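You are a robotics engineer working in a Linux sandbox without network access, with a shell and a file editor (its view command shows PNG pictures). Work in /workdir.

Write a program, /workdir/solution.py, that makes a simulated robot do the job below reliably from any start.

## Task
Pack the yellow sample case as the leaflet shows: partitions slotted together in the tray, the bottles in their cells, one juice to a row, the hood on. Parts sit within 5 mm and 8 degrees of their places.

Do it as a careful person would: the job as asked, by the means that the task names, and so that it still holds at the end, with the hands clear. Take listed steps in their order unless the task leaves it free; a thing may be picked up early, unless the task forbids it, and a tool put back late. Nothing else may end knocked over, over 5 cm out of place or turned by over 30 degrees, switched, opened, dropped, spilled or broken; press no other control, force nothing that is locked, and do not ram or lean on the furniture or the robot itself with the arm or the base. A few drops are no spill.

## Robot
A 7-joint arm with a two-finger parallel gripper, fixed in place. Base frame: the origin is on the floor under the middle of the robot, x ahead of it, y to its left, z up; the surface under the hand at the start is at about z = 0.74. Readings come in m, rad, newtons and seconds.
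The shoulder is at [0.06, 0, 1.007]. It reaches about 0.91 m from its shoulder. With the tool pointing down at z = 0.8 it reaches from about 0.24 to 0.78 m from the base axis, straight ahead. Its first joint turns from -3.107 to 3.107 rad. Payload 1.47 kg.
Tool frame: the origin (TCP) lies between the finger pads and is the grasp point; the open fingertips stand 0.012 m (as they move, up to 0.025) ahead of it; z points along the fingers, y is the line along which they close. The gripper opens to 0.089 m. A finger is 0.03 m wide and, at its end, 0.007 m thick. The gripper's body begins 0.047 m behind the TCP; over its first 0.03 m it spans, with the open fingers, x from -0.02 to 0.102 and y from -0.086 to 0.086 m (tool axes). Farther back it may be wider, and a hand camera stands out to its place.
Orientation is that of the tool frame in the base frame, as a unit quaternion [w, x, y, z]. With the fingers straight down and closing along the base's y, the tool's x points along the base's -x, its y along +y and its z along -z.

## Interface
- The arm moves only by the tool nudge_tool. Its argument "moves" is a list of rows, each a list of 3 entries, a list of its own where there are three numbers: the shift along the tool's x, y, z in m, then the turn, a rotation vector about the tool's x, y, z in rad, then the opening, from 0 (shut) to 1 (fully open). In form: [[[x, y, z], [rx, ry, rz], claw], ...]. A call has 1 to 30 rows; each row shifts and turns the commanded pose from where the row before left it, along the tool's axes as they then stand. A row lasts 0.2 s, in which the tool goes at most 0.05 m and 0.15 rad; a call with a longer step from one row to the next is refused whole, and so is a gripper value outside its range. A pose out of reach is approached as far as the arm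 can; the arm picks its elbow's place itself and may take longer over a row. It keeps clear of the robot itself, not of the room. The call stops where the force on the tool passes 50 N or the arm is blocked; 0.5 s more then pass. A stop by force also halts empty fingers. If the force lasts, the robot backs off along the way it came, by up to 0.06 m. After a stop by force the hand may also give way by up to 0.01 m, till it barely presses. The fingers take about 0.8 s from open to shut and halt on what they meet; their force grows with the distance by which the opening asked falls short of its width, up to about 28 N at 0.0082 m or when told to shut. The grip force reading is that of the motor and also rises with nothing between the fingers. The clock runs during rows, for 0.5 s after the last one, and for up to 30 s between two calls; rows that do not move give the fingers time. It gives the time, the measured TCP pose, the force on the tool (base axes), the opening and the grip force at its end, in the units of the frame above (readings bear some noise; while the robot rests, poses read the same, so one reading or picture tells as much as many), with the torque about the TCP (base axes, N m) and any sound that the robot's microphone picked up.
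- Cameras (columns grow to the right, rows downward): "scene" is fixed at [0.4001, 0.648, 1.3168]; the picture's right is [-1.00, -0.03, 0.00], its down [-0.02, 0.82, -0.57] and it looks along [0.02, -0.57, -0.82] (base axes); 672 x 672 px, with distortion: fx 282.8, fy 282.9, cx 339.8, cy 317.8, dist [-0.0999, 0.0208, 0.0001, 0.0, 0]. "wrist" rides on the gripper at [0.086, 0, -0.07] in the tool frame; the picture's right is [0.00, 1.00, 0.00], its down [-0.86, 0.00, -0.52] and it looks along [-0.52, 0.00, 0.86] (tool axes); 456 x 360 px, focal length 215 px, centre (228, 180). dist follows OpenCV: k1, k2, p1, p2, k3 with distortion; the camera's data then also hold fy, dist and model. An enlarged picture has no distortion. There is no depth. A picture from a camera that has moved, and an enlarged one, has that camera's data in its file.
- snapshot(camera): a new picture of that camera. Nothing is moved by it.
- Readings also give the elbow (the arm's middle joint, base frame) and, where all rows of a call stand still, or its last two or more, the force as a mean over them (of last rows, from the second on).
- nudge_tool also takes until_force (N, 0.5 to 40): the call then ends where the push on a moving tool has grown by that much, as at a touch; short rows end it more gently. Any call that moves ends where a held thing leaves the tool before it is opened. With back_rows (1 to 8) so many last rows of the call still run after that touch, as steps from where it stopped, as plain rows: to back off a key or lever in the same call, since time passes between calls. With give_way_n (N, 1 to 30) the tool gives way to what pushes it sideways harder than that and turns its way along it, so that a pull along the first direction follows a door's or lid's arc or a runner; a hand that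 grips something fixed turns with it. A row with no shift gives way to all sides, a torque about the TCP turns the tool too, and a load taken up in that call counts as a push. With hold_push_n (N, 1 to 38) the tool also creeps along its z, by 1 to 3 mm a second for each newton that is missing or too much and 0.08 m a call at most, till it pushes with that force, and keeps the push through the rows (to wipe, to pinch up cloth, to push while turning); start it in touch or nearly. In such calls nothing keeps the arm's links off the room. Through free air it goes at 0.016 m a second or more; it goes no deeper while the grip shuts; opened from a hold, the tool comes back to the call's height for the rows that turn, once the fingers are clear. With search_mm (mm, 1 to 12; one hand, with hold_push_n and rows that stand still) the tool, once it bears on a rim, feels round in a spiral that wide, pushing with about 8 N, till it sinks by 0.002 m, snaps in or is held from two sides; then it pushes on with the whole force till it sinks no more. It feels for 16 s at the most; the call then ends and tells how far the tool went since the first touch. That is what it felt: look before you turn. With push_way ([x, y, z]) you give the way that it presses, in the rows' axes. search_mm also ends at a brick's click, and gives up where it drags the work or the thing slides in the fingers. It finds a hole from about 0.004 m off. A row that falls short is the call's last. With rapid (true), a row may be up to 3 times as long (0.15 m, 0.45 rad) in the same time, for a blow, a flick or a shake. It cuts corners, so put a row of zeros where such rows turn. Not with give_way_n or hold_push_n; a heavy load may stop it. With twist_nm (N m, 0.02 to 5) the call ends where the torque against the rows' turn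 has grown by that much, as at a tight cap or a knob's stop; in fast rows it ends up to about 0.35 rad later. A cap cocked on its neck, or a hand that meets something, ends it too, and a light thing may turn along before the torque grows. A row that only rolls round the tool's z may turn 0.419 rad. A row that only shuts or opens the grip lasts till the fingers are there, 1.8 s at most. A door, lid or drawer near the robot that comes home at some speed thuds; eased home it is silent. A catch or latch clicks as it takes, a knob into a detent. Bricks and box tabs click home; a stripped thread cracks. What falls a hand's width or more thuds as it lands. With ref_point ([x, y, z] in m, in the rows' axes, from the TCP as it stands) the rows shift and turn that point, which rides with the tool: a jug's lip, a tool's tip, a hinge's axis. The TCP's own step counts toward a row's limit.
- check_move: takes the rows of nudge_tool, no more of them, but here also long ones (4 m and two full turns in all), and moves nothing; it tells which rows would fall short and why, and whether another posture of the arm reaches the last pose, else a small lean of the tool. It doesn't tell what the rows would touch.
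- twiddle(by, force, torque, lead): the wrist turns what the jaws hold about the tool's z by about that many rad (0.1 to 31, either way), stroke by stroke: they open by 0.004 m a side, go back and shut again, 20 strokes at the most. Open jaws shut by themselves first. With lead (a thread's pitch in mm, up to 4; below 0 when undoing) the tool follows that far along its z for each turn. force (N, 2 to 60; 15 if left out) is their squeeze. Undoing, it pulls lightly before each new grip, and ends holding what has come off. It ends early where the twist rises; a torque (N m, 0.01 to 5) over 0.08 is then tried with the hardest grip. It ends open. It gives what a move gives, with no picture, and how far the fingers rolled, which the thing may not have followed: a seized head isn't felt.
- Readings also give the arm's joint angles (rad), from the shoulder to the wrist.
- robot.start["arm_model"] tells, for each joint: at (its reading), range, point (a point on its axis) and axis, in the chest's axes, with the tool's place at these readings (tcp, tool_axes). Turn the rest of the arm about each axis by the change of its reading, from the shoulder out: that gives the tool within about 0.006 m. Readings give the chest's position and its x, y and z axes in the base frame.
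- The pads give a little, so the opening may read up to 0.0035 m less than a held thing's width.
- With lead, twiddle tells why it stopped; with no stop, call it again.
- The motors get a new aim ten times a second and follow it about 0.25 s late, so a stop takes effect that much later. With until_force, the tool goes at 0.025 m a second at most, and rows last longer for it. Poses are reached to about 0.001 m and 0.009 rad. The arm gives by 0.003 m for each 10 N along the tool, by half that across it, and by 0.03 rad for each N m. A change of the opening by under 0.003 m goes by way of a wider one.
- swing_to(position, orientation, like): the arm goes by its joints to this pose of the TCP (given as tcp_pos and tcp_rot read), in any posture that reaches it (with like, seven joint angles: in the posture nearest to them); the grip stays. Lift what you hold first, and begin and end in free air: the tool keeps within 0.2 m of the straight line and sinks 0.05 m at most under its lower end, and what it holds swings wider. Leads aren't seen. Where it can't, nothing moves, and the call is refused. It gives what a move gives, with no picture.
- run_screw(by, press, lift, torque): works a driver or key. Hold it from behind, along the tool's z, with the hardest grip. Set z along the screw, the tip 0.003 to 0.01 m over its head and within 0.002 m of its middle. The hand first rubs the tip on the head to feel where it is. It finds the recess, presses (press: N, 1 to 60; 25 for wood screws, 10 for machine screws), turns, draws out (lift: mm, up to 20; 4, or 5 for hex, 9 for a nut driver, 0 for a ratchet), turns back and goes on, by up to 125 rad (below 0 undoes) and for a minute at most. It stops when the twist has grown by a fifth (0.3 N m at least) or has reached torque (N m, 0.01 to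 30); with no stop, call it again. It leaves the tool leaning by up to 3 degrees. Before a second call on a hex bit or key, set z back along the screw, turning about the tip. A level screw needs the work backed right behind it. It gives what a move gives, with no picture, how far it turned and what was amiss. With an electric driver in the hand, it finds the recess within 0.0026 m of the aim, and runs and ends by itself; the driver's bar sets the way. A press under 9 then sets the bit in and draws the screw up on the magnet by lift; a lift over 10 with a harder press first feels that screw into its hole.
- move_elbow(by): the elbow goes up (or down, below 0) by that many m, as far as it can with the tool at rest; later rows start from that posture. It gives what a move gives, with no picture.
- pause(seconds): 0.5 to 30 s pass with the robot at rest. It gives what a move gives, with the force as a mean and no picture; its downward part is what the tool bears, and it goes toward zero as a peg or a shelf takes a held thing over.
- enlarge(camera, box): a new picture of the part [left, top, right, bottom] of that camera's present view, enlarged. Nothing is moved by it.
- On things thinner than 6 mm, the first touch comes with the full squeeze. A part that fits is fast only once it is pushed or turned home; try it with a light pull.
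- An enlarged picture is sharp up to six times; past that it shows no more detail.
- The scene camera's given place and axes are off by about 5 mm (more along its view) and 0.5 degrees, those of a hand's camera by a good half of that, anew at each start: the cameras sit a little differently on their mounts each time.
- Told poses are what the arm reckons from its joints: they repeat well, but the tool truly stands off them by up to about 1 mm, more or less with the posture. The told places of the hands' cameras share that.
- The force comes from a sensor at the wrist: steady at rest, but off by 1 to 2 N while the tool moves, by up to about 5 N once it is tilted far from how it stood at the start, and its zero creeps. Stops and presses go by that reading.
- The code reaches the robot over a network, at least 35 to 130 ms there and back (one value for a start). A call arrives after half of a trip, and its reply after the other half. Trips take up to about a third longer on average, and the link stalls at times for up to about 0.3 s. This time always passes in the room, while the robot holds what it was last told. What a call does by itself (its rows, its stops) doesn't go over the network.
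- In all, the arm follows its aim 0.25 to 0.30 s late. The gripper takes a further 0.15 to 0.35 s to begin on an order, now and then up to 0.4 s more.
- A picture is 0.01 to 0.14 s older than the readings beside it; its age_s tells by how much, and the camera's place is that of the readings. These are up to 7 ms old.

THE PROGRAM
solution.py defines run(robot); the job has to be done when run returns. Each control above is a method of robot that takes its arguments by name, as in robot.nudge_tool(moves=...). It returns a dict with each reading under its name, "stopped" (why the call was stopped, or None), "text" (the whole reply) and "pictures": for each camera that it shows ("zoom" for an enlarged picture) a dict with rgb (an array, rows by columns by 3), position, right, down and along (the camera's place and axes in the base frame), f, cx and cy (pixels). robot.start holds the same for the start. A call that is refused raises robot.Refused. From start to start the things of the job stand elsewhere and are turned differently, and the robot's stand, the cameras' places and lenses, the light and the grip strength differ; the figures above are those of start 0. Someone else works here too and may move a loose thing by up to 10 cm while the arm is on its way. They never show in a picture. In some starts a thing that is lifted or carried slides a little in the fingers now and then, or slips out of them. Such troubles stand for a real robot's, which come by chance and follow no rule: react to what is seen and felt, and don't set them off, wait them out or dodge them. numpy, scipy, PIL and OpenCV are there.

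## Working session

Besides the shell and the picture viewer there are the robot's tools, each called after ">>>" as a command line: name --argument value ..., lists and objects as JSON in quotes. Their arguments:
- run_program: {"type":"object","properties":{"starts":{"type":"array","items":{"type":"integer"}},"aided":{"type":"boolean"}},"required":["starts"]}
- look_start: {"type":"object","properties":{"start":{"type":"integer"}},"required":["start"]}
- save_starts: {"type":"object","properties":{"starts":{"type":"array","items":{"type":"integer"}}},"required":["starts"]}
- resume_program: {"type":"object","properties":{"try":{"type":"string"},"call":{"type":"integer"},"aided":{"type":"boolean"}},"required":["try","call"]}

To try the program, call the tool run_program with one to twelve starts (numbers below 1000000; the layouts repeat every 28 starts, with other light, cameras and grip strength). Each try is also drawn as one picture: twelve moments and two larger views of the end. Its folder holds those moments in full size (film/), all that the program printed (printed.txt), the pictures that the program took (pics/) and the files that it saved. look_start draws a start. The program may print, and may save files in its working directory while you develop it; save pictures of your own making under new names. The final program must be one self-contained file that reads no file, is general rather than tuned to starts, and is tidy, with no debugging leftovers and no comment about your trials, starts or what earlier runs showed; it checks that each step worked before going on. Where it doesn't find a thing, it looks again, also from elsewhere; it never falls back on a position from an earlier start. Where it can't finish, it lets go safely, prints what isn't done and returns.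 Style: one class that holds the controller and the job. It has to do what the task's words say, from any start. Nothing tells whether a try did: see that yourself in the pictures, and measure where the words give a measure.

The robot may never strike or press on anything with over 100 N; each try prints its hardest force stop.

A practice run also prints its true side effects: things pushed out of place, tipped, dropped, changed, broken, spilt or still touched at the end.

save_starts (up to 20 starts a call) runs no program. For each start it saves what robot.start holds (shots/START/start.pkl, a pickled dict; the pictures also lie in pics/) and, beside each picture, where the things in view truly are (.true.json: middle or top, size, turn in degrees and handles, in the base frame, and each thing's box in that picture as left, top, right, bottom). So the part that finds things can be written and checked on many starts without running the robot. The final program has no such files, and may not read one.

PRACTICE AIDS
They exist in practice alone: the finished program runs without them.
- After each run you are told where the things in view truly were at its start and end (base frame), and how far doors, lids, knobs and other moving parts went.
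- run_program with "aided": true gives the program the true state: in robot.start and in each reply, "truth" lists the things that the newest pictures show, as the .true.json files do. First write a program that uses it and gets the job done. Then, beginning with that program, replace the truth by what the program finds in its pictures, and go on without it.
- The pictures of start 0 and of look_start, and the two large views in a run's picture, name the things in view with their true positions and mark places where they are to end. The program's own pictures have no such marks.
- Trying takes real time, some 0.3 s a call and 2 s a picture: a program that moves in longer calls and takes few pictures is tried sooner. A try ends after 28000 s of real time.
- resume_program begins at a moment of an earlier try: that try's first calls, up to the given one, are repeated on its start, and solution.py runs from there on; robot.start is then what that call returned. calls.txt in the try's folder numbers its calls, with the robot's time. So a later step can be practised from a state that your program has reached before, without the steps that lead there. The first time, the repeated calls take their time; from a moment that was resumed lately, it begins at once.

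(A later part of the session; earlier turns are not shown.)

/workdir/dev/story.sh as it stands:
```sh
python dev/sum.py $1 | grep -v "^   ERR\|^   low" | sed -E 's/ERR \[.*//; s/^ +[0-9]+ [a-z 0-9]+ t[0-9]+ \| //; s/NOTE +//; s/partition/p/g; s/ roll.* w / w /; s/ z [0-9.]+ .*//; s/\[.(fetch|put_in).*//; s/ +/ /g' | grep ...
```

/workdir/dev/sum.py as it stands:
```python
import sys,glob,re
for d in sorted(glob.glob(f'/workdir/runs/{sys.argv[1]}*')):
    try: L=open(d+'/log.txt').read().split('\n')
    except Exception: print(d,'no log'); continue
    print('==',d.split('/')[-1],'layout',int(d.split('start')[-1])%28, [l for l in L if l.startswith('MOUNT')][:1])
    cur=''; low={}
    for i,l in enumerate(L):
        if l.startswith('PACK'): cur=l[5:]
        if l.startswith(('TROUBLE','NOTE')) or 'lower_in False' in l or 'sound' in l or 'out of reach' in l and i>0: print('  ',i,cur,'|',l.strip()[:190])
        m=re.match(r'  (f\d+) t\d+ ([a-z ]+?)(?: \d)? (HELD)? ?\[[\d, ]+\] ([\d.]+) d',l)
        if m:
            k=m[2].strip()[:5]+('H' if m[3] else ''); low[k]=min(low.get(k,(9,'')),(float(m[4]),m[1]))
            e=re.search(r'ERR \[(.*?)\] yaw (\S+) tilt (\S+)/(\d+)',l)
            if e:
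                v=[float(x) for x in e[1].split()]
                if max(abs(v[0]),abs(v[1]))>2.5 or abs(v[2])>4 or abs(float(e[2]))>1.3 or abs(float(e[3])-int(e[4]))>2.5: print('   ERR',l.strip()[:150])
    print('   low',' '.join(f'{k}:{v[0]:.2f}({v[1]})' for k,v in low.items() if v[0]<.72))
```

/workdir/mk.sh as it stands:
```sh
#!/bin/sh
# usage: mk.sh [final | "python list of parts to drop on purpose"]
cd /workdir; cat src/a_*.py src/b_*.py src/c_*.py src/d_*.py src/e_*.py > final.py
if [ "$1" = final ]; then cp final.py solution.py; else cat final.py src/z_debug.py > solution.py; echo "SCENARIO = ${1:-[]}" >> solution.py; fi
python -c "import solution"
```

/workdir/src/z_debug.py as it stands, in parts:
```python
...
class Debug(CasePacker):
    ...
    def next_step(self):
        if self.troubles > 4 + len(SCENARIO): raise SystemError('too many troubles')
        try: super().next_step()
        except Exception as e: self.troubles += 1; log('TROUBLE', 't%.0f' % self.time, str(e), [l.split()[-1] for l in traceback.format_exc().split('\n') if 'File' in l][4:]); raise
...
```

>>> run_program --starts '[353,354,355,356,357,358,359,360,361,362,363,364]' --aided false

```text
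start 353: the program ran to its end; ended at 534 s after 429 calls; force stops 0; side effects: none; picture: runs/050_start353/film.png
truly, at the start (base frame, m): shelf tray middle [0.299, 0.439, 0.765], turned 157.0 degrees; long partition middle [0.143, 0.729, 0.786], turned -51.0 degrees; short partition middle [0.068, 0.669, 0.786], turned -51.0 degrees; short partition middle [0.106, 0.699, 0.786], turned -51.0 degrees; orange juice bottle middle [0.205, 0.577, 0.796], turned -180.0 degrees; orange juice bottle middle [0.018, 0.611, 0.796], turned -44.0 degrees; orange juice bottle middle [0.337, 0.583, 0.796], turned 135.0 degrees; apple juice bottle middle [0.209, 0.361, 0.796], turned -105.0 degrees; apple juice bottle middle [0.081, 0.503, 0.796], turned 13.0 degrees; apple juice bottle middle [0.403, 0.286, 0.796], turned -79.0 degrees; case hood middle [0.583, 0.178, 0.805], turned -147.0 degrees
truly, at the end (base frame, m): case hood middle [0.299, 0.439, 0.824], turned 157.0 degrees; leaflet middle [0.604, 0.574, 0.873], turned -55.0 degrees; partition holder middle [0.104, 0.697, 0.752], turned -52.0 degrees
The case is packed.

start 354: the program ran to its end; ended at 754 s after 564 calls; force stops 0; side effects: none; picture: runs/050_start354/film.png
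truly, at the start (base frame, m): shelf tray middle [0.512, 0.157, 0.765], turned -85.0 degrees; long partition middle [0.459, 0.408, 0.786], turned -87.0 degrees; short partition middle [0.363, 0.403, 0.786], turned -87.0 degrees; short partition middle [0.411, 0.405, 0.786], turned -87.0 degrees; orange juice bottle middle [0.387, 0.301, 0.796], turned -139.0 degrees; orange juice bottle middle [0.64, 0.486, 0.796], turned -117.0 degrees; orange juice bottle middle [0.495, 0.011, 0.796], turned -76.0 degrees; apple juice bottle middle [0.34, -0.132, 0.796], turned 4.0 degrees; apple juice bottle middle [0.382, 0.196, 0.796], turned 35.0 degrees; apple juice bottle middle [0.537, 0.284, 0.796], turned -115.0 degrees; case hood middle [0.597, -0.195, 0.805], turned 70.0 degrees; partition holder middle [0.409, 0.405, 0.752], turned -87.0 degrees; leaflet middle [0.786, 0.163, 0.873], turned -100.0 degrees
truly, at the end (base frame, m): shelf tray middle [0.514, 0.158, 0.765], turned -85.0 degrees; case hood middle [0.514, 0.16, 0.824], turned 95.0 degrees; leaflet middle [0.786, 0.163, 0.873], turned -100.0 degrees; partition holder middle [0.408, 0.405, 0.752], turned -88.0 degrees
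the orange bottle 3 slipped out of the fingers; looking again
the apple bottle 1 slipped out of the fingers; looking again
the hood slipped out of the fingers; looking again
The case is packed.

start 355: the program ran to its end; ended at 729 s after 548 calls; force stops 0; side effects: none; picture: runs/050_start355/film.png
truly, at the start (base frame, m): shelf tray middle [0.421, 0.438, 0.765], turned -54.0 degrees; long partition middle [0.164, 0.671, 0.786], turned -37.0 degrees; short partition middle [0.105, 0.595, 0.786], turned -37.0 degrees; short partition middle [0.135, 0.633, 0.786], turned -37.0 degrees; orange juice bottle middle [0.199, 0.551, 0.796], turned 21.0 degrees; orange juice bottle middle [0.518, 0.289, 0.796], turned 163.0 degrees; orange juice bottle middle [0.273, 0.668, 0.796], turned -125.0 degrees; apple juice bottle middle [0.276, 0.425, 0.796], turned -102.0 degrees; apple juice bottle middle [0.347, 0.288, 0.796], turned 133.0 degrees; apple juice bottle middle [0.507, 0.499, 0.796], turned 33.0 degrees; case hood middle [0.625, 0.171, 0.805], turned 175.0 degrees; leaflet middle [0.673, 0.553, 0.873], turned -45.0 degrees
truly, at the end (base frame, m): case hood middle [0.42, 0.44, 0.824], turned -54.0 degrees; leaflet middle [0.673, 0.553, 0.873], turned -45.0 degrees; partition holder middle [0.133, 0.631, 0.752], turned -37.0 degrees
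the apple bottle 3 slipped out of the fingers; looking again
the hood slipped out of the fingers; looking again
The case is packed.

start 356: the program ran to its end; ended at 615 s after 430 calls; force stops 0; side effects: none; picture: runs/050_start356/film.png
truly, at the start (base frame, m): shelf tray middle [0.253, 0.65, 0.765], turned -52.0 degrees; long partition middle [0.121, 0.641, 0.786], turned -35.0 degrees; short partition middle [0.067, 0.562, 0.786], turned -35.0 degrees; short partition middle [0.094, 0.601, 0.786], turned -35.0 degrees; orange juice bottle middle [0.024, 0.484, 0.796], turned 99.0 degrees; orange juice bottle middle [0.324, 0.347, 0.796], turned -110.0 degrees; orange juice bottle middle [0.285, 0.454, 0.796], turned -36.0 degrees; apple juice bottle middle [0.139, 0.423, 0.796], turned 6.0 degrees; apple juice bottle middle [0.35, 0.25, 0.796], turned 147.0 degrees; apple juice bottle middle [0.443, 0.409, 0.796], turned 117.0 degrees; case hood middle [0.66, 0.225, 0.805], turned 133.0 degrees
truly, at the end (base frame, m): case hood middle [0.252, 0.651, 0.824], turned -52.0 degrees; partition holder middle [0.093, 0.599, 0.752], turned -35.0 degrees; leaflet middle [0.536, 0.654, 0.873], turned -54.0 degrees
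The case is packed.

start 357: the program ran to its end; ended at 883 s after 564 calls; force stops 0; side effects: none; picture: runs/050_start357/film.png
truly, at the start (base frame, m): shelf tray middle [0.533, 0.139, 0.765], turned -180.0 degrees; long partition middle [0.605, 0.425, 0.786], turned -118.0 degrees; short partition middle [0.521, 0.47, 0.786], turned -118.0 degrees; short partition middle [0.563, 0.448, 0.786], turned -118.0 degrees; orange juice bottle middle [0.455, 0.602, 0.796], turned -75.0 degrees; orange juice bottle middle [0.518, 0.329, 0.796], turned -24.0 degrees; orange juice bottle middle [0.539, 0.562, 0.796], turned 69.0 degrees; apple juice bottle middle [0.677, 0.071, 0.796], turned -36.0 degrees; apple juice bottle middle [0.661, 0.256, 0.796], turned 31.0 degrees; apple juice bottle middle [0.442, 0.036, 0.796], turned -50.0 degrees; case hood middle [0.591, -0.114, 0.805], turned -64.0 degrees
truly, at the end (base frame, m): shelf tray middle [0.533, 0.138, 0.765], turned -180.0 degrees; long partition middle [0.533, 0.138, 0.783], turned -180.0 degrees; short partition middle [0.556, 0.138, 0.783], turned -89.0 degrees; short partition middle [0.509, 0.137, 0.783], turned -90.0 degrees; orange juice bottle middle [0.455, 0.602, 0.796], turned -75.0 degrees; orange juice bottle middle [0.472, -0.327, 0.796], turned -102.0 degrees; orange juice bottle middle [0.539, 0.562, 0.796], turned 69.0 degrees; apple juice bottle middle [0.677, 0.071, 0.796], turned -36.0 degrees; apple juice bottle middle [0.661, 0.256, 0.796], turned 31.0 degrees; apple juice bottle middle [0.442, 0.036, 0.796], turned -50.0 degrees; case hood middle [0.591, -0.114, 0.805], turned -64.0 degrees
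truly, parts that move: pump button slides from 0 (shut) to 4 (open) mm: -0 at the start, -0 to -0 on the way, -0 at the end
the short partition 2 slipped out of the fingers; looking again
the short partition 2 slipped out of the fingers; looking again
the short partition 2 slipped out of the fingers; looking again
the short partition 2 slipped out of the fingers; looking again
the orange bottle 1 slipped out of the fingers; looking again
stop too many troubles

start 358: the program ran to its end; ended at 562 s after 428 calls; force stops 0; side effects: none; picture: runs/050_start358/film.png
truly, at the start (base frame, m): shelf tray middle [0.207, 0.586, 0.765], turned 53.0 degrees; long partition middle [0.093, 0.732, 0.786], turned -58.0 degrees; short partition middle [0.011, 0.68, 0.786], turned -58.0 degrees; short partition middle [0.052, 0.706, 0.786], turned -58.0 degrees; orange juice bottle middle [0.382, 0.613, 0.796], turned -128.0 degrees; orange juice bottle middle [0.178, 0.748, 0.796], turned -68.0 degrees; orange juice bottle middle [0.447, 0.482, 0.796], turned 133.0 degrees; apple juice bottle middle [0.277, 0.406, 0.796], turned -166.0 degrees; apple juice bottle middle [0.363, 0.458, 0.796], turned -61.0 degrees; apple juice bottle middle [0.401, 0.535, 0.796], turned 171.0 degrees; case hood middle [0.563, 0.342, 0.805], turned -81.0 degrees; partition holder middle [0.051, 0.705, 0.752], turned -58.0 degrees
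truly, at the end (base frame, m): case hood middle [0.209, 0.585, 0.824], turned -126.0 degrees; partition holder middle [0.051, 0.705, 0.752], turned -58.0 degrees; leaflet middle [0.467, 0.748, 0.873], turned -48.0 degrees
The case is packed.

start 359: the program ran to its end; ended at 704 s after 529 calls; force stops 0; side effects: none; picture: runs/050_start359/film.png
truly, at the start (base frame, m): shelf tray middle [0.568, 0.236, 0.765], turned 51.0 degrees; long partition middle [0.504, 0.541, 0.786], turned -53.0 degrees; short partition middle [0.428, 0.483, 0.786], turned -53.0 degrees; short partition middle [0.466, 0.512, 0.786], turned -53.0 degrees; orange juice bottle middle [0.473, 0.097, 0.796], turned -157.0 degrees; orange juice bottle middle [0.549, 0.39, 0.796], turned 130.0 degrees; orange juice bottle middle [0.651, 0.508, 0.796], turned 117.0 degrees; apple juice bottle middle [0.389, 0.08, 0.796], turned -110.0 degrees; apple juice bottle middle [0.631, 0.369, 0.796], turned 168.0 degrees; apple juice bottle middle [0.414, 0.264, 0.796], turned -96.0 degrees; case hood middle [0.55, -0.046, 0.805], turned 178.0 degrees
truly, at the end (base frame, m): shelf tray middle [0.567, 0.236, 0.765], turned 51.0 degrees; case hood middle [0.566, 0.237, 0.824], turned -129.0 degrees; leaflet middle [0.829, 0.295, 0.873], turned -97.0 degrees; partition holder middle [0.465, 0.511, 0.752], turned -53.0 degrees
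the short partition 2 slipped out of the fingers; looking again
the short partition 2 slipped out of the fingers; looking again
The case is packed.

start 360: the program ran to its end; ended at 516 s after 428 calls; force stops 0; side effects: none; picture: runs/050_start360/film.png
truly, at the start (base frame, m): shelf tray middle [0.327, 0.339, 0.765], turned 46.0 degrees; long partition middle [0.201, 0.466, 0.786], turned -45.0 degrees; short partition middle [0.133, 0.399, 0.786], turned -45.0 degrees; short partition middle [0.167, 0.432, 0.786], turned -45.0 degrees; orange juice bottle middle [0.394, 0.448, 0.796], turned 105.0 degrees; orange juice bottle middle [0.466, 0.312, 0.796], turned 98.0 degrees; orange juice bottle middle [0.324, 0.616, 0.796], turned -119.0 degrees; apple juice bottle middle [0.344, 0.187, 0.796], turned 109.0 degrees; apple juice bottle middle [0.438, 0.106, 0.796], turned 11.0 degrees; apple juice bottle middle [0.416, 0.249, 0.796], turned 38.0 degrees; case hood middle [0.689, 0.089, 0.805], turned -88.0 degrees; partition holder middle [0.166, 0.431, 0.752], turned -45.0 degrees
truly, at the end (base frame, m): case hood middle [0.33, 0.338, 0.824], turned -134.0 degrees; partition holder middle [0.165, 0.431, 0.752], turned -45.0 degrees; leaflet middle [0.61, 0.502, 0.873], turned -50.0 degrees
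The case is packed.

start 361: the program ran to its end; ended at 627 s after 479 calls; force stops 0; side effects: none; picture: runs/050_start361/film.png
truly, at the start (base frame, m): shelf tray middle [0.485, 0.177, 0.765], turned 146.0 degrees; long partition middle [0.626, 0.535, 0.786], turned -81.0 degrees; short partition middle [0.531, 0.52, 0.786], turned -81.0 degrees; short partition middle [0.579, 0.528, 0.786], turned -81.0 degrees; orange juice bottle middle [0.456, 0.541, 0.796], turned 177.0 degrees; orange juice bottle middle [0.619, 0.351, 0.796], turned -92.0 degrees; orange juice bottle middle [0.451, 0.349, 0.796], turned 120.0 degrees; apple juice bottle middle [0.659, 0.1, 0.796], turned 163.0 degrees; apple juice bottle middle [0.517, 0.035, 0.796], turned -103.0 degrees; apple juice bottle middle [0.39, 0.002, 0.796], turned -42.0 degrees; case hood middle [0.546, -0.1, 0.805], turned -99.0 degrees
truly, at the end (base frame, m): shelf tray middle [0.485, 0.177, 0.765], turned 146.0 degrees; case hood middle [0.486, 0.176, 0.824], turned -34.0 degrees; leaflet middle [0.842, 0.243, 0.873], turned -88.0 degrees; partition holder middle [0.577, 0.528, 0.752], turned -81.0 degrees
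The case is packed.

start 362: the program ran to its end; ended at 616 s after 497 calls; force stops 0; side effects: none; picture: runs/050_start362/film.png
truly, at the start (base frame, m): shelf tray middle [0.387, 0.506, 0.765], turned 113.0 degrees; long partition middle [0.155, 0.72, 0.786], turned -50.0 degrees; short partition middle [0.081, 0.658, 0.786], turned -50.0 degrees; short partition middle [0.118, 0.689, 0.786], turned -50.0 degrees; orange juice bottle middle [0.431, 0.351, 0.796], turned -15.0 degrees; orange juice bottle middle [0.167, 0.437, 0.796], turned 44.0 degrees; orange juice bottle middle [0.268, 0.615, 0.796], turned 93.0 degrees; apple juice bottle middle [0.381, 0.273, 0.796], turned -146.0 degrees; apple juice bottle middle [0.229, 0.377, 0.796], turned -125.0 degrees; apple juice bottle middle [0.274, 0.442, 0.796], turned 48.0 degrees; case hood middle [0.519, 0.086, 0.805], turned -30.0 degrees; leaflet middle [0.545, 0.663, 0.873], turned -36.0 degrees
truly, at the end (base frame, m): shelf tray middle [0.387, 0.506, 0.765], turned 113.0 degrees; case hood middle [0.387, 0.507, 0.824], turned 113.0 degrees; leaflet middle [0.545, 0.663, 0.873], turned -36.0 degrees; partition holder middle [0.117, 0.688, 0.752], turned -50.0 degrees
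the hood slipped out of the fingers; looking again
The case is packed.

start 363: the program ran to its end; ended at 610 s after 446 calls; force stops 0; side effects: none; picture: runs/050_start363/film.png
truly, at the start (base frame, m): shelf tray middle [0.318, 0.623, 0.765], turned -67.0 degrees; long partition middle [0.097, 0.711, 0.786], turned -51.0 degrees; short partition middle [0.022, 0.651, 0.786], turned -51.0 degrees; short partition middle [0.06, 0.681, 0.786], turned -51.0 degrees; orange juice bottle middle [0.1, 0.527, 0.796], turned -132.0 degrees; orange juice bottle middle [0.168, 0.498, 0.796], turned -142.0 degrees; orange juice bottle middle [0.222, 0.46, 0.796], turned 56.0 degrees; apple juice bottle middle [0.381, 0.461, 0.796], turned -128.0 degrees; apple juice bottle middle [0.356, 0.251, 0.796], turned -64.0 degrees; apple juice bottle middle [0.465, 0.187, 0.796], turned 38.0 degrees; case hood middle [0.521, 0.404, 0.805], turned -149.0 degrees; partition holder middle [0.058, 0.68, 0.752], turned -51.0 degrees
truly, at the end (base frame, m): shelf tray middle [0.317, 0.624, 0.765], turned -67.0 degrees; case hood middle [0.316, 0.624, 0.824], turned -67.0 degrees; leaflet middle [0.425, 0.825, 0.873], turned -43.0 degrees; partition holder middle [0.058, 0.68, 0.752], turned -51.0 degrees
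The case is packed.

start 364: the program ran to its end; ended at 557 s after 431 calls; force stops 0; side effects: none; picture: runs/050_start364/film.png
truly, at the start (base frame, m): shelf tray middle [0.403, 0.342, 0.765], turned 60.0 degrees; long partition middle [0.467, 0.562, 0.786], turned -73.0 degrees; short partition middle [0.375, 0.533, 0.786], turned -73.0 degrees; short partition middle [0.421, 0.548, 0.786], turned -73.0 degrees; orange juice bottle middle [0.642, 0.581, 0.796], turned 164.0 degrees; orange juice bottle middle [0.582, 0.263, 0.796], turned 8.0 degrees; orange juice bottle middle [0.542, 0.524, 0.796], turned -170.0 degrees; apple juice bottle middle [0.399, 0.082, 0.796], turned -124.0 degrees; apple juice bottle middle [0.59, 0.13, 0.796], turned -64.0 degrees; apple juice bottle middle [0.511, 0.11, 0.796], turned 177.0 degrees; case hood middle [0.498, -0.127, 0.805], turned 78.0 degrees; partition holder middle [0.419, 0.547, 0.752], turned -73.0 degrees; leaflet middle [0.765, 0.142, 0.873], turned -91.0 degrees
truly, at the end (base frame, m): shelf tray middle [0.403, 0.343, 0.765], turned 60.0 degrees; case hood middle [0.403, 0.344, 0.824], turned -119.0 degrees; partition holder middle [0.419, 0.547, 0.752], turned -73.0 degrees; leaflet middle [0.765, 0.142, 0.873], turned -91.0 degrees
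The case is packed.
```

```bash
cd /workdir; for s in 357 359; do sh dev/story.sh 050_start$s 1700; grep -B3 "TROUBLE.*short" runs/050_start$s/log.txt | grep -v "^--\|TROUBLE\|^  f" | cut -c1-150; echo; done; python dev/sum.py 050 | grep -v "NOTE\|TROUBLE\|ERR.*partition  \[" | cut -c1-150
```

```text
== 050_start357 layout 21 ['MOUNT [ 1.9 -1.4 -1.2] [-3.2 -0.5 -1.9]']|TROUBLE t172 the short p 2 slipped out of the fingers |stray e2 short p 2 [595, 238, 743] t89 h13 f33|drag short p 2 [-34.6 14.4 0. ] slant 0|stray e4 short p 2 [571, 247, 743] t90 h12 f34|drag short p 2 [-34.6 14.4 0. ] slant 25|stray e6 short p 2 [544, 257, 743] t90 h13 f35|set_down orange bottle 1 [ 471. -327.1 740. ] tilt 0 slant 0|stray e8 short p 2 [544, 257, 742] t90 h13 f37|drag short p 2 [-97.4 56.2 0. ] slant 0|stray e10 short p 2 [464, 307, 743] t90 h-166 f38|grasp short p 2 slant 0 w 80.0 F 5.6|set_down short p 2 [447.2 437.7 741.5] tilt 90 slant 0|TROUBLE t469 the short p 2 slipped out of the fingers |stray e13 short p 2 [404, 435, 742] t91 h-93 f39|grasp short p 2 slant 65 w 3.1 F 25.0|TROUBLE t545 the short p 2 slipped out of the fingers |stray e15 short p 2 [589, 259, 743] t89 h-94 f40|drag short p 2 [-108.7 29.1 0. ] slant 25|stray e17 short p 2 [484, 290, 742] t89 h-97 f41|grasp short p 2 slant 0 w 80.0 F 5.4|TROUBLE t676 the short p 2 slipped out of the fingers |stray e20 short p 2 [484, 292, 742] t90 h83 f42|grasp short p 2 slant 0 w 80.0 F 5.0|set_down short p 2 [448.7 435.2 741.5] tilt 90 slant 0|stray e22 short p 2 [409, 437, 743] t91 h-90 f43|grasp short p 2 slant 65 w 3.1 F 25.5|TROUBLE t856 the orange bottle 1 slipped out of the fingers |

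   grasp short partition 2 slant 0 roll 0.30 stretch 0.561 w 2.8 F 25.0 z 822.7 [0.1 0.3 0. ] q [-0.4  0.8  0.5  1.4 -0.4  1.  -0.1]
NOTE  grasp short partition 2 slant 0 roll -0.39 stretch 0.432 w 80.0 F 5.6 z 755.9 [-1.8 -1.   4.1] q [-0.4  0.5  0.4  2.1 -0.4  0.6  0.6]
NOTE set_down short partition 2 [447.2 437.7 741.5] tilt 90 slant 0
   t468 ['stopped in row 13: the held thing left the tool; t'] [ 410.5  433.1 1009. ] [ 0.3 -0.4 -0.7]
NOTE stray e13 short partition 2 [404, 435, 742] t91 h-93  f39
NOTE  grasp short partition 2 slant 65 roll 0.61 stretch 0.378 w 3.1 F 25.0 z 775.7 [ 0.1 -0.1  2.1] q [ 0.   0.6  0.4  2.2 -1.7  1.3  1.1]
   t544 ['stopped in row 12: the held thing left the tool; t'] [ 555.6  118.9 1010.6] [-0.7 -0.3 -0.9]
NOTE ease e18 short partition 2 t655
   t671 ['stopped in row 9: the force on the tool changed by'] [486.5 306.5 752.5] [-0.5 -0.5  0.4]
NOTE  grasp short partition 2 slant 0 roll 0.82 stretch 0.449 w 80.0 F 5.4 z 755.9 [-0.6 -0.3  3.2] q [-0.2  0.5  0.2  2.  -0.2  0.6 -0.7]

== 050_start359 layout 23 ['MOUNT [-0.9 -0.7 1.4] [-3. -7.1 -4. ]']|lower_in False left 47.0 [0. 0.3 0.1]|TROUBLE t195 the short p 2 slipped out of the fingers |stray e2 short p 2 [434, 472, 787] t3 h-52 f35|TROUBLE t265 the short p 2 slipped out of the fingers |stray e4 short p 2 [471, 421, 785] t7 h-53 f36|

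   grasp short partition 2 slant 0 roll 1.34 stretch 0.529 w 2.9 F 24.8 z 822.3 [-0.1  0.2  0. ] q [-0.3  0.6  0.4  1.6 -0.3  0.9 -1.1]
   t194 ['stopped in row 9: the held thing left the tool; th'] [443.7 464.5 932.3] [0.  0.4 0.9]
NOTE stray e2 short partition 2 [434, 472, 787] t3 h-52  f35
   grasp short partition 2 slant 0 roll 1.37 stretch 0.527 w 2.9 F 25.3 z 822.4 [0.  0.2 0. ] q [-0.3  0.6  0.4  1.6 -0.2  0.9 -1.2]
   t264 ['stopped in row 8: the held thing left the tool; th'] [449.6 453.5 923.2] [-0.1  0.1  0.7]

== 050_start353 layout 17 ['MOUNT [-1.  -2.3 -2.5] [-13.1  -2.4   0.5]']
   low short:0.13(f31) long :0.21(f9)
== 050_start354 layout 18 ['MOUNT [ 2.8 -2.5 -1.2] [10.6  1.3  0.9]']
   23 long partition t54 | lower_in False left 40.7 [-0.2  0.4  0.1]
   low holde:0.62(f6) short:0.18(f33) long :0.20(f9)
== 050_start355 layout 19 ['MOUNT [-1.2  2.  -1.3] [4.5 2.9 3.2]']
   low short:0.19(f31) long :0.21(f9)
== 050_start356 layout 20 ['MOUNT [-1.3  0.5  5.3] [ 2.9 -3.2 -3.1]']
   low short:0.16(f31) long :0.17(f9)
== 050_start357 layout 21 ['MOUNT [ 1.9 -1.4 -1.2] [-3.2 -0.5 -1.9]']
   low short:0.18(f31) long :0.22(f9)
== 050_start358 layout 22 ['MOUNT [ 0.1  3.3 -2.1] [6.5 5.4 4. ]']
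   low tray:0.69(f65) short:0.12(f20) long :0.22(f9)
== 050_start359 layout 23 ['MOUNT [-0.9 -0.7  1.4] [-3.  -7.1 -4. ]']
   38 short partition 1 t100 | lower_in False left 47.0 [0.  0.3 0.1]
   low short:0.11(f20) long :0.19(f9)
== 050_start360 layout 24 ['MOUNT [ 0.6 -2.3  2.9] [2.8 4.6 2.6]']
   low tray:0.71(f64) holde:0.70(f6) short:0.13(f31) long :0.20(f9) appleH:0.69(f63)
== 050_start361 layout 25 ['MOUNT [-1.1  0.8  2.9] [ 6.1 -0.9  0. ]']
   low short:0.10(f42) long :0.21(f31)
== 050_start362 layout 26 ['MOUNT [0.3 1.7 2.4] [4.5 1.6 2.3]']
   38 short partition 1 t94 | lower_in False left 47.2 [ 0.  -0.6  1.5]
   low short:0.09(f20) long :0.19(f9)
== 050_start363 layout 27 ['MOUNT [0.8 0.9 1.3] [ 3.2 -4.  -1.9]']
   low short:0.13(f31) long :0.21(f9) appleH:0.68(f62)
== 050_start364 layout 0 ['MOUNT [ 0.7 -2.3  1.6] [-3.4  1.  -0.3]']
   low tray:0.71(f65) short:0.15(f31) long :0.22(f9) appleH:0.57(f61)
```

```bash
cd /workdir && sed -i 's/self.troubles > 4 + len(SCENARIO)/self.troubles > 8 + len(SCENARIO)/' src/z_debug.py && ./mk.sh
```

```text
(no output)
```

>>> run_program --starts '[365,366,367,368,369,370,371,372,373,374,375,376]' --aided false

```text
start 365: the program ran to its end; ended at 579 s after 453 calls; force stops 0; side effects: none; picture: runs/051_start365/film.png
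truly, at the start (base frame, m): shelf tray middle [0.353, 0.504, 0.765], turned -52.0 degrees; long partition middle [0.173, 0.758, 0.786], turned -43.0 degrees; short partition middle [0.108, 0.687, 0.786], turned -43.0 degrees; short partition middle [0.14, 0.722, 0.786], turned -43.0 degrees; orange juice bottle middle [0.475, 0.371, 0.796], turned 122.0 degrees; orange juice bottle middle [0.201, 0.486, 0.796], turned 94.0 degrees; orange juice bottle middle [0.106, 0.553, 0.796], turned -49.0 degrees; apple juice bottle middle [0.325, 0.377, 0.796], turned 63.0 degrees; apple juice bottle middle [0.181, 0.569, 0.796], turned 26.0 degrees; apple juice bottle middle [0.309, 0.671, 0.796], turned -132.0 degrees; case hood middle [0.598, 0.271, 0.805], turned -4.0 degrees
truly, at the end (base frame, m): shelf tray middle [0.352, 0.503, 0.765], turned -52.0 degrees; case hood middle [0.351, 0.504, 0.824], turned 128.0 degrees; leaflet middle [0.525, 0.7, 0.873], turned -45.0 degrees; partition holder middle [0.14, 0.721, 0.752], turned -44.0 degrees
The case is packed.

start 366: the program ran to its end; ended at 581 s after 451 calls; force stops 0; side effects: none; picture: runs/051_start366/film.png
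truly, at the start (base frame, m): shelf tray middle [0.291, 0.499, 0.765], turned -42.0 degrees; long partition middle [0.129, 0.791, 0.786], turned -34.0 degrees; short partition middle [0.076, 0.711, 0.786], turned -34.0 degrees; short partition middle [0.102, 0.751, 0.786], turned -34.0 degrees; orange juice bottle middle [0.227, 0.621, 0.796], turned 168.0 degrees; orange juice bottle middle [0.247, 0.372, 0.796], turned 20.0 degrees; orange juice bottle middle [0.104, 0.603, 0.796], turned -86.0 degrees; apple juice bottle middle [0.375, 0.178, 0.796], turned 14.0 degrees; apple juice bottle middle [0.432, 0.454, 0.796], turned -95.0 degrees; apple juice bottle middle [0.373, 0.289, 0.796], turned 126.0 degrees; case hood middle [0.583, 0.286, 0.805], turned 121.0 degrees
truly, at the end (base frame, m): case hood middle [0.291, 0.498, 0.824], turned -42.0 degrees; leaflet middle [0.522, 0.685, 0.873], turned -51.0 degrees; partition holder middle [0.102, 0.75, 0.752], turned -34.0 degrees
The case is packed.

start 367: the program ran to its end; ended at 511 s after 428 calls; force stops 0; side effects: none; picture: runs/051_start367/film.png
truly, at the start (base frame, m): shelf tray middle [0.458, 0.208, 0.765], turned -179.0 degrees; long partition middle [0.47, 0.419, 0.786], turned -81.0 degrees; short partition middle [0.375, 0.404, 0.786], turned -81.0 degrees; short partition middle [0.423, 0.412, 0.786], turned -81.0 degrees; orange juice bottle middle [0.599, 0.371, 0.796], turned 64.0 degrees; orange juice bottle middle [0.614, 0.173, 0.796], turned -7.0 degrees; orange juice bottle middle [0.492, 0.302, 0.796], turned 94.0 degrees; apple juice bottle middle [0.58, 0.078, 0.796], turned -84.0 degrees; apple juice bottle middle [0.336, 0.093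, 0.796], turned -54.0 degrees; apple juice bottle middle [0.486, 0.058, 0.796], turned -79.0 degrees; case hood middle [0.431, -0.138, 0.805], turned 42.0 degrees; partition holder middle [0.421, 0.411, 0.752], turned -81.0 degrees
truly, at the end (base frame, m): shelf tray middle [0.458, 0.206, 0.765], turned -179.0 degrees; case hood middle [0.458, 0.207, 0.824], turned 1.0 degrees; partition holder middle [0.421, 0.411, 0.752], turned -81.0 degrees; leaflet middle [0.8, 0.13, 0.873], turned -105.0 degrees
The case is packed.

start 368: the program ran to its end; ended at 533 s after 428 calls; force stops 0; side effects: none; picture: runs/051_start368/film.png
truly, at the start (base frame, m): shelf tray middle [0.35, 0.48, 0.765], turned 46.0 degrees; long partition middle [0.043, 0.733, 0.786], turned -28.0 degrees; short partition middle [-0.002, 0.649, 0.786], turned -28.0 degrees; short partition middle [0.02, 0.691, 0.786], turned -28.0 degrees; orange juice bottle middle [0.169, 0.52, 0.796], turned 163.0 degrees; orange juice bottle middle [0.204, 0.589, 0.796], turned 37.0 degrees; orange juice bottle middle [0.201, 0.43, 0.796], turned 111.0 degrees; apple juice bottle middle [0.329, 0.259, 0.796], turned 67.0 degrees; apple juice bottle middle [0.267, 0.319, 0.796], turned -61.0 degrees; apple juice bottle middle [0.461, 0.306, 0.796], turned -68.0 degrees; case hood middle [0.466, 0.154, 0.805], turned -46.0 degrees; partition holder middle [0.02, 0.69, 0.752], turned -28.0 degrees
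truly, at the end (base frame, m): case hood middle [0.35, 0.479, 0.824], turned 46.0 degrees; leaflet middle [0.476, 0.705, 0.873], turned -46.0 degrees
The case is packed.

start 369: the program ran to its end; ended at 543 s after 428 calls; force stops 0; side effects: none; picture: runs/051_start369/film.png
truly, at the start (base frame, m): shelf tray middle [0.32, 0.519, 0.765], turned -39.0 degrees; long partition middle [0.081, 0.714, 0.786], turned -56.0 degrees; short partition middle [0.001, 0.661, 0.786], turned -56.0 degrees; short partition middle [0.041, 0.687, 0.786], turned -56.0 degrees; orange juice bottle middle [0.272, 0.655, 0.796], turned 144.0 degrees; orange juice bottle middle [0.118, 0.493, 0.796], turned -19.0 degrees; orange juice bottle middle [0.391, 0.393, 0.796], turned -39.0 degrees; apple juice bottle middle [0.298, 0.336, 0.796], turned 40.0 degrees; apple juice bottle middle [0.449, 0.432, 0.796], turned 159.0 degrees; apple juice bottle middle [0.51, 0.342, 0.796], turned 44.0 degrees; case hood middle [0.518, 0.154, 0.805], turned -166.0 degrees
truly, at the end (base frame, m): case hood middle [0.32, 0.518, 0.824], turned -38.0 degrees; leaflet middle [0.424, 0.761, 0.873], turned -37.0 degrees; partition holder middle [0.04, 0.686, 0.752], turned -57.0 degrees
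The case is packed.

start 370: the program ran to its end; ended at 615 s after 496 calls; force stops 0; side effects: none; picture: runs/051_start370/film.png
truly, at the start (base frame, m): shelf tray middle [0.413, 0.143, 0.765], turned -81.0 degrees; long partition middle [0.502, 0.439, 0.786], turned -106.0 degrees; short partition middle [0.41, 0.466, 0.786], turned -106.0 degrees; short partition middle [0.456, 0.452, 0.786], turned -106.0 degrees; orange juice bottle middle [0.543, 0.317, 0.796], turned -79.0 degrees; orange juice bottle middle [0.437, 0.309, 0.796], turned 93.0 degrees; orange juice bottle middle [0.597, 0.412, 0.796], turned -174.0 degrees; apple juice bottle middle [0.46, 0.006, 0.796], turned -89.0 degrees; apple juice bottle middle [0.581, 0.02, 0.796], turned 132.0 degrees; apple juice bottle middle [0.596, -0.121, 0.796], turned 163.0 degrees; case hood middle [0.467, -0.218, 0.805], turned -74.0 degrees; partition holder middle [0.454, 0.453, 0.752], turned -106.0 degrees; leaflet middle [0.741, 0.18, 0.873], turned -91.0 degrees
truly, at the end (base frame, m): shelf tray middle [0.413, 0.143, 0.765], turned -81.0 degrees; case hood middle [0.413, 0.145, 0.824], turned 99.0 degrees; leaflet middle [0.741, 0.18, 0.873], turned -91.0 degrees; partition holder middle [0.453, 0.453, 0.752], turned -106.0 degrees
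the apple bottle 2 slipped out of the fingers; looking again
the apple bottle 3 slipped out of the fingers; looking again
The case is packed.

start 371: the program ran to its end; ended at 633 s after 495 calls; force stops 0; side effects: none; picture: runs/051_start371/film.png
truly, at the start (base frame, m): shelf tray middle [0.31, 0.333, 0.765], turned 129.0 degrees; long partition middle [0.12, 0.633, 0.786], turned -60.0 degrees; short partition middle [0.038, 0.585, 0.786], turned -60.0 degrees; short partition middle [0.079, 0.609, 0.786], turned -60.0 degrees; orange juice bottle middle [0.151, 0.721, 0.796], turned -142.0 degrees; orange juice bottle middle [0.162, 0.512, 0.796], turned -41.0 degrees; orange juice bottle middle [0.085, 0.474, 0.796], turned 124.0 degrees; apple juice bottle middle [0.309, 0.517, 0.796], turned 103.0 degrees; apple juice bottle middle [0.63, 0.378, 0.796], turned 45.0 degrees; apple juice bottle middle [0.386, 0.435, 0.796], turned 23.0 degrees; case hood middle [0.53, 0.203, 0.805], turned 92.0 degrees; partition holder middle [0.078, 0.608, 0.752], turned -60.0 degrees
truly, at the end (base frame, m): case hood middle [0.309, 0.334, 0.824], turned 129.0 degrees; leaflet middle [0.512, 0.659, 0.873], turned -32.0 degrees; partition holder middle [0.078, 0.608, 0.752], turned -60.0 degrees
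truly, parts that move: pump button slides from 0 (shut) to 4 (open) mm: -0 at the start, -0 to -0 on the way, -0 at the end
the orange bottle 3 slipped out of the fingers; looking again
The case is packed.

start 372: the program ran to its end; ended at 530 s after 428 calls; force stops 0; side effects: none; picture: runs/051_start372/film.png
truly, at the start (base frame, m): shelf tray middle [0.531, 0.278, 0.765], turned -124.0 degrees; long partition middle [0.487, 0.576, 0.786], turned -86.0 degrees; short partition middle [0.391, 0.57, 0.786], turned -86.0 degrees; short partition middle [0.439, 0.573, 0.786], turned -86.0 degrees; orange juice bottle middle [0.347, 0.15, 0.796], turned 54.0 degrees; orange juice bottle middle [0.59, 0.573, 0.796], turned 101.0 degrees; orange juice bottle middle [0.344, 0.46, 0.796], turned -103.0 degrees; apple juice bottle middle [0.378, 0.052, 0.796], turned -11.0 degrees; apple juice bottle middle [0.534, 0.032, 0.796], turned 71.0 degrees; apple juice bottle middle [0.36, 0.367, 0.796], turned -146.0 degrees; case hood middle [0.43, -0.11, 0.805], turned -32.0 degrees; leaflet middle [0.754, 0.17, 0.873], turned -83.0 degrees
truly, at the end (base frame, m): shelf tray middle [0.532, 0.277, 0.765], turned -124.0 degrees; case hood middle [0.531, 0.278, 0.824], turned 56.0 degrees; leaflet middle [0.754, 0.17, 0.873], turned -83.0 degrees; partition holder middle [0.437, 0.573, 0.752], turned -86.0 degrees
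The case is packed.

start 373: the program ran to its end; ended at 645 s after 479 calls; force stops 0; side effects: none; picture: runs/051_start373/film.png
truly, at the start (base frame, m): shelf tray middle [0.205, 0.545, 0.765], turned 133.0 degrees; long partition middle [0.04, 0.661, 0.786], turned -33.0 degrees; short partition middle [-0.013, 0.581, 0.786], turned -33.0 degrees; short partition middle [0.014, 0.621, 0.786], turned -33.0 degrees; orange juice bottle middle [0.081, 0.724, 0.796], turned -8.0 degrees; orange juice bottle middle [-0.084, 0.758, 0.796], turned 170.0 degrees; orange juice bottle middle [0.15, 0.422, 0.796], turned -60.0 degrees; apple juice bottle middle [0.254, 0.363, 0.796], turned 67.0 degrees; apple juice bottle middle [0.246, 0.644, 0.796], turned -26.0 degrees; apple juice bottle middle [0.398, 0.459, 0.796], turned -175.0 degrees; case hood middle [0.552, 0.273, 0.805], turned 103.0 degrees
truly, at the end (base frame, m): case hood middle [0.204, 0.545, 0.824], turned 133.0 degrees; partition holder middle [0.013, 0.62, 0.752], turned -33.0 degrees; leaflet middle [0.44, 0.762, 0.873], turned -41.0 degrees
the fingers met something beside the hood; looking again
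The case is packed.

start 374: the program ran to its end; ended at 632 s after 496 calls; force stops 0; side effects: none; picture: runs/051_start374/film.png
truly, at the start (base frame, m): shelf tray middle [0.571, 0.242, 0.765], turned 179.0 degrees; long partition middle [0.541, 0.457, 0.786], turned -112.0 degrees; short partition middle [0.452, 0.492, 0.786], turned -112.0 degrees; short partition middle [0.497, 0.475, 0.786], turned -112.0 degrees; orange juice bottle middle [0.512, 0.341, 0.796], turned -29.0 degrees; orange juice bottle middle [0.354, 0.441, 0.796], turned -56.0 degrees; orange juice bottle middle [0.418, 0.276, 0.796], turned 124.0 degrees; apple juice bottle middle [0.628, 0.048, 0.796], turned 157.0 degrees; apple juice bottle middle [0.403, 0.088, 0.796], turned 140.0 degrees; apple juice bottle middle [0.408, 0.167, 0.796], turned -17.0 degrees; case hood middle [0.478, -0.222, 0.805], turned -105.0 degrees
truly, at the end (base frame, m): case hood middle [0.571, 0.241, 0.824], turned -1.0 degrees; leaflet middle [0.822, 0.198, 0.873], turned -86.0 degrees; partition holder middle [0.495, 0.475, 0.752], turned -112.0 degrees
the apple bottle 3 slipped out of the fingers; looking again
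the apple bottle 3 slipped out of the fingers; looking again
The case is packed.

start 375: the program ran to its end; ended at 538 s after 429 calls; force stops 0; side effects: none; picture: runs/051_start375/film.png
truly, at the start (base frame, m): shelf tray middle [0.305, 0.449, 0.765], turned 69.0 degrees; long partition middle [0.139, 0.669, 0.786], turned -18.0 degrees; short partition middle [0.108, 0.578, 0.786], turned -18.0 degrees; short partition middle [0.124, 0.623, 0.786], turned -18.0 degrees; orange juice bottle middle [0.035, 0.743, 0.796], turned -154.0 degrees; orange juice bottle middle [0.294, 0.647, 0.796], turned -43.0 degrees; orange juice bottle middle [0.389, 0.594, 0.796], turned 56.0 degrees; apple juice bottle middle [0.384, 0.23, 0.796], turned -89.0 degrees; apple juice bottle middle [0.236, 0.576, 0.796], turned -170.0 degrees; apple juice bottle middle [0.441, 0.527, 0.796], turned -132.0 degrees; case hood middle [0.56, 0.324, 0.805], turned 38.0 degrees; partition holder middle [0.123, 0.622, 0.752], turned -18.0 degrees
truly, at the end (base frame, m): case hood middle [0.305, 0.451, 0.824], turned 69.0 degrees; partition holder middle [0.123, 0.622, 0.752], turned -18.0 degrees; leaflet middle [0.493, 0.711, 0.873], turned -49.0 degrees
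The case is packed.

start 376: the program ran to its end; ended at 520 s after 429 calls; force stops 0; side effects: none; picture: runs/051_start376/film.png
truly, at the start (base frame, m): shelf tray middle [0.348, 0.407, 0.765], turned -46.0 degrees; long partition middle [0.122, 0.652, 0.786], turned -45.0 degrees; short partition middle [0.054, 0.584, 0.786], turned -45.0 degrees; short partition middle [0.088, 0.618, 0.786], turned -45.0 degrees; orange juice bottle middle [0.192, 0.373, 0.796], turned -173.0 degrees; orange juice bottle middle [0.022, 0.531, 0.796], turned -30.0 degrees; orange juice bottle middle [0.187, 0.711, 0.796], turned 84.0 degrees; apple juice bottle middle [0.451, 0.269, 0.796], turned 108.0 degrees; apple juice bottle middle [0.277, 0.302, 0.796], turned -178.0 degrees; apple juice bottle middle [0.149, 0.471, 0.796], turned -70.0 degrees; case hood middle [0.542, 0.155, 0.805], turned -86.0 degrees; leaflet middle [0.585, 0.566, 0.873], turned -33.0 degrees
truly, at the end (base frame, m): case hood middle [0.346, 0.408, 0.824], turned -46.0 degrees; leaflet middle [0.585, 0.566, 0.873], turned -33.0 degrees; partition holder middle [0.087, 0.617, 0.752], turned -45.0 degrees
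The case is packed.
```

```bash
cd /workdir; grep -B6 -A12 "TROUBLE" runs/051_start373/log.txt | cut -c1-170; cat runs/03[345]*/printed.txt runs/05*/printed.txt | grep "looking again" | sed -E 's/ [0-9]//; s/(orange|apple) //' | sort | uniq -c
```

```text
  f87 t511 orange bottle 3  [67, 68] 0.90 d [-1.7  1.1  0.1] [0.7 0.8 0. ] 
  f88 t511 apple bottle 1  [67, 68] 0.84 d [-0.1  1.9  0.2] [0.5 0.1 0. ] 
  f89 t511 apple bottle 2  [67, 68] 0.89 d [-1.7  1.1 -0. ] [0.7 0.2 0. ] 
  f90 t511 apple bottle 3  [67, 68] 0.79 d [-1.8  4.   0.1] [2.2 0.8 0. ] 
  f91 t519 hood  [69] 0.76 d [3.2 1.6 0. ] [ 0.   0.  -0.6] 
   t524 ['stopped in row 3: the force on the tool changed by'] [552.4 272.5 895.6] [-0.8 -0.3  2.1]
TROUBLE t524 the fingers met something beside the hood ['fetch', 'take']
SURVEY e1 [70, 71, 72, 73, 74, 75] y95 y92 y46 b71 table 349 45.1
   tray [204, 545, 765] t0 h-47; holde [13, 620, 752] t0 h-33; hood [563, 330, 806] t0 h102
PACK hood t552
  f92 t567 tray  [76, 77] 0.75 d [0.2 0.  0. ] [ 0.  0. -0.] 
  f93 t567 long partition  [76, 77] 0.76 d [ 0.7  0.7 -0.6] [ 0.7 -0.   0.1] 
  f94 t567 short partition 1  [76, 77] 0.77 d [ 0.5 -0.9 -0.3] [0.2 0.1 0.2] 
  f95 t567 short partition 2  [76, 77] 0.76 d [ 0.2  0.1 -0. ] [ 0.1 -0.3 -0.5] 
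  f96 t567 orange bottle 1  [76, 77] 0.91 d [-1.9  0.6  0. ] [ 0.3  0.1 -0. ] 
  f97 t567 orange bottle 2  [76, 77] 0.90 d [0.9 1.  0. ] [ 0.7 -0.2 -0. ] 
  f98 t567 orange bottle 3  [76, 77] 0.85 d [-1.4  1.2 -0.6] [ 0.7  0.8 -0. ] 
  f99 t567 apple bottle 1  [76, 77] 0.83 d [-0.8  1.9 -0.5] [ 0.6  0.4 -0. ] 
  f100 t567 apple bottle 2  [76, 77] 0.85 d [-1.   0.8 -0.6] [ 0.7 -0.  -0. ] 
      3 the bottle is not where it seemed to be; looking again
     15 the bottle slipped out of the fingers; looking again
      1 the fingers met something beside the hood; looking again
      1 the fingers missed the hood; looking again
      7 the hood slipped out of the fingers; looking again
      6 the short partition slipped out of the fingers; looking again
```

```bash
cd /workdir && for s in 340 341 345; do echo == $s; grep -B4 "TROUBLE.*slipped\|TROUBLE.*not go in\|TROUBLE.*seemed" runs/049_start$s/log.txt | grep -v "^--\|NOTE ease" | cut -c1-140 | sed 's/ q \[.*//'; done; grep -n "lower_in\|HELD" runs/049_start345/log.txt | tail -32 | cut -c1-150
```

```text
== 340
   tray [347, 475, 765] t0 h-135; holde [20, 692, 752] t0 h-28; short [187, 550, 785] t175 h87; orang [196, 434, 796] t0 h-121; orang [206, 
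PACK short partition 2 t288
  f34 t314 short partition 2  [49, 50, 51] 0.48 d [-0.  0.  0.] [-0.  0.  0.] ERR [-26.2   6.5  -6. ] yaw -15.2 tilt 175.4/5
NOTE stray e4 short partition 2 [187, 550, 785] t175 h87 ERR [-26.2   6.5  -6. ] yaw -15.2 tilt 175.4/5 f34
TROUBLE t314 the short partition 2 is not where it seemed to be ['fetch', 'locate', 'locate_stray', 'locate_stray']
   t448 ['stopped in row 10: the force on the tool changed b'] [217.8 601.6 753. ] [ 0.1 -0.2  1.8]
NOTE  grasp short partition 2 slant 0 roll 0.47 stretch 0.546 w 80.3 F 6.0 z 755.8 [ 1.8 -0.2  3.3]
   t452 ['stopped in row 3: the held thing left the tool; th'] [218.9 601.1 768.7] [ 0.3 -0.2  1.4]
TROUBLE t453 the short partition 2 slipped out of the fingers ['fetch', 'ease', 'ease', 'lift', 'line', 'follow', 'send']
   t523 ['stopped in row 10: the force on the tool changed b'] [218.7 600.4 752.3] [0.2 0.  1.2]
NOTE  grasp short partition 2 slant 0 roll 0.45 stretch 0.545 w 79.6 F 3.5 z 756.3 [-0.1 -0.4  4.3]
   t527 ['stopped in row 3: the held thing left the tool; th'] [219.3 600.2 766.6] [0.3 0.2 1. ]
TROUBLE t528 the short partition 2 slipped out of the fingers ['fetch', 'ease', 'ease', 'lift', 'line', 'follow', 'send']
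== 341
   t557 ['stopped in row 10: the force on the tool changed b'] [118.5 592.7 752.4] [-1.  -0.8  1.2]
NOTE  grasp short partition 2 slant 0 roll -1.02 stretch 0.519 w 80.0 F 5.6 z 755.7 [-0.6 -0.8  3.6]
NOTE set_down short partition 2 [ -8.  570.3 741.5] tilt 90 slant 0
   t568 ['stopped in row 3: the held thing left the tool; th'] [ 117.9  577.3 1010.6] [-1.6  0.1 -0.1]
TROUBLE t569 the short partition 2 slipped out of the fingers ['fetch', 'ease', 'ease', 'set_down', 'set_down', 'go', 'travel', 'follow', 's
   t700 ['stopped in row 11: the force on the tool changed b'] [ 45.9 561.3 752.5] [-1.2 -0.8  0.8]
NOTE  grasp short partition 2 slant 0 roll -1.22 stretch 0.485 w 80.0 F 5.8 z 755.5 [-0.6 -1.4  3.8]
NOTE set_down short partition 2 [ 37.2 526.6 741.5] tilt 90 slant 0
   t711 ['stopped in row 6: the held thing left the tool; th'] [  29.  545. 1010.] [-1.3 -0.7  0.3]
TROUBLE t712 the short partition 2 slipped out of the fingers ['fetch', 'ease', 'ease', 'set_down', 'set_down', 'go', 'travel', 'follow', 's
== 345
   t746 ['stopped in row 10: the force on the tool changed b'] [356.4 208.9 833.8] [-0.5  0.3  0. ]
  f61 t764 tray  [108, 109] 0.91 d [-0.2  0.6  0. ] [0.  0.  0.1] ERR [0.3 0.7 0. ] yaw -0.7 tilt 0.0/0
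  f62 t764 long partition  [108, 109] 0.83 d [1.  0.4 0.8] [0.  0.2 0. ] ERR [0.7 0.3 0.8] yaw -0.7 tilt 0.2/0
  f63 t764 short partition 1  [108, 109] 0.81 d [ 0.5 -0.4  0.2] [1.  0.1 0.3] ERR [-0.3 -0.1  0.2] yaw -0.5 tilt 1.0/1
TROUBLE t764 the short partition 2 does not go in []
   t828 ['stopped in row 8: the force on the tool changed by'] [357.5 225.2 753. ] [0.4 0.3 0.7]
NOTE  grasp short partition 2 slant 0 roll 0.17 stretch 0.297 w 80.0 F 8.0 z 755.7 [-1.7 -0.9  6. ]
   t835 ['stopped in row 7: the held thing left the tool; th'] [358.  226.4 836.7] [0.7 0.3 1.3]
TROUBLE t836 the short partition 2 slipped out of the fingers ['fetch', 'ease', 'ease', 'lift', 'rise', 'line', 'follow', 'send']
40:  f16 t283 long partition HELD [27, 28, 29, 30] 0.88 d [ -0.7   0.1 -12.8] [-0.  -0.6 -0.6] ERR [-0.8 -0.   0. ] yaw -0.7 tilt 0.5/0
42:  f18 t286 long partition HELD [31, 32, 33, 34] 0.84 d [2.5 0.1 0.9] [ 0.1 -0.7 -0.1] ERR [1.2 0.5 0.9] yaw -0.5 tilt 1.0/0
45:  lower_in True left 1.8 [ 0.4 -0.4  0.9]
55:  f27 t331 short partition 1 HELD [38, 39, 40, 41] 0.97 d [ 0.1 -0.1 -3.9] [-0.  -1.  -0.4] ERR [-0.6 -0.5 -3.7] yaw -0.0 tilt 0.9/0
57:  f29 t334 short partition 1 HELD [42, 43, 44, 45] 0.99 d [0.4 0.2 4.2] [ 0.2  0.4 -0.2] ERR [-0.6 -0.1  0.4] yaw -0.3 tilt 0.5/1
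60:  lower_in True left -0.2 [-0.2  0.   0.8]
88:  f39 t575 short partition 2 HELD [64, 65, 66, 67] 0.96 d [  6.9  -0.3 -12.9] [ 0.1 -5.4 -0.5] ERR [ 0.9 -0.5  1.7] yaw -0.5 tilt 5.1/2
90:  f41 t578 short partition 2 HELD [68, 69, 70, 71] 0.93 d [3.5 0.1 1.4] [ 0.  -1.6 -0.1] ERR [ 2.9 -1.1  3.7] yaw -0.2 tilt 1.8/3
93:  lower_in False left 46.4 [0.4 0.  1.1]
94:  f43 t594 short partition 2 HELD [72, 73, 74, 75] 0.94 d [-0.1 -0.  -0. ] [ 0.  0. -0.] ERR [ 3.4 -0.   3.7] yaw -0.8 tilt 0.2/5
97:  lower_in False left 46.5 [ 0.3 -0.1  0.4]
98:  f45 t609 short partition 2 HELD [76, 77, 78, 79] 0.94 d [0. 0. 0.] [-0. -0.  0.] ERR [ 3.2 -0.5  3. ] yaw -0.8 tilt 0.3/5
101:  lower_in False left 46.1 [0.2 0.  1.1]
102:  f47 t624 short partition 2 HELD [80, 81, 82, 83] 0.94 d [-0.  0. -0.] [ 0.  0. -0.] ERR [ 3.4 -0.4  3.2] yaw -0.9 tilt 0.5/5
105:  lower_in False left 46.0 [0.  0.3 1.3]
106:  f49 t640 short partition 2 HELD [84, 85, 86, 87] 0.95 d [0. 0. 0.] [-0.  0. -0.] ERR [ 2.3 -0.6  3.1] yaw -0.8 tilt 0.1/5
108:  lower_in False left 45.7 [ 0.  -0.2  3. ]
109:  f51 t656 short partition 2 HELD [88, 89, 90, 91] 0.95 d [ 0.   0.2 -0. ] [ 0.1 -0.   0. ] ERR [ 2.8 -0.4  3.6] yaw -0.8 tilt 0.2/5
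112:  lower_in False left 46.3 [0.1 0.3 1.2]
113:  f53 t671 short partition 2 HELD [92, 93, 94, 95] 0.95 d [ 0.1  0.2 -5.2] [ 0.  -0.  -0.1] ERR [ 3.6 -0.4 -1.5] yaw -0.9 tilt 0.4/5
116:  lower_in False left 40.7 [-0.3 -0.3  1. ]
117:  f55 t689 short partition 2 HELD [96, 97, 98, 99] 0.99 d [-0.1  0.   0.2] [-0.  0. -0.] ERR [ 3.  -0.4 -1.6] yaw -1.0 tilt 0.3/6
120:  lower_in False left 41.1 [-0.1  0.2  0.7]
121:  f57 t706 short partition 2 HELD [100, 101, 102, 103] 0.96 d [-0.  -0.2  5.1] [ 0.  -0.   0.1] ERR [ 3.1 -0.5  3.7] yaw -0.4 tilt 0.5/6
123:  lower_in False left 45.7 [-0.2 -0.7  3.2]
124:  f59 t723 short partition 2 HELD [104, 105, 106, 107] 0.94 d [ 0.  0. -0.] [ 0.  0. -0.] ERR [ 3.3 -0.6  3.1] yaw -0.9 tilt 0.3/5
127:  lower_in False left 46.4 [-0.2  0.   0.9]
162:  f68 t1028 short partition 2 HELD [134, 135, 136, 137] 0.97 d [  2.3  -0.2 -16.6] [-0.  -0.9 -0.4] ERR [-1.2 -0.3 -0.8] yaw -0.3 tilt 0.9/2
164:  f70 t1030 short partition 2 HELD [138, 139, 140, 141] 0.99 d [0.2 0.  0.1] [ 0.  -0.2 -0. ] ERR [-1.  -0.7 -0.7] yaw -0.4 tilt 0.1/1
167:  lower_in True left -0.3 [-0.2 -0.1  0.7]
```

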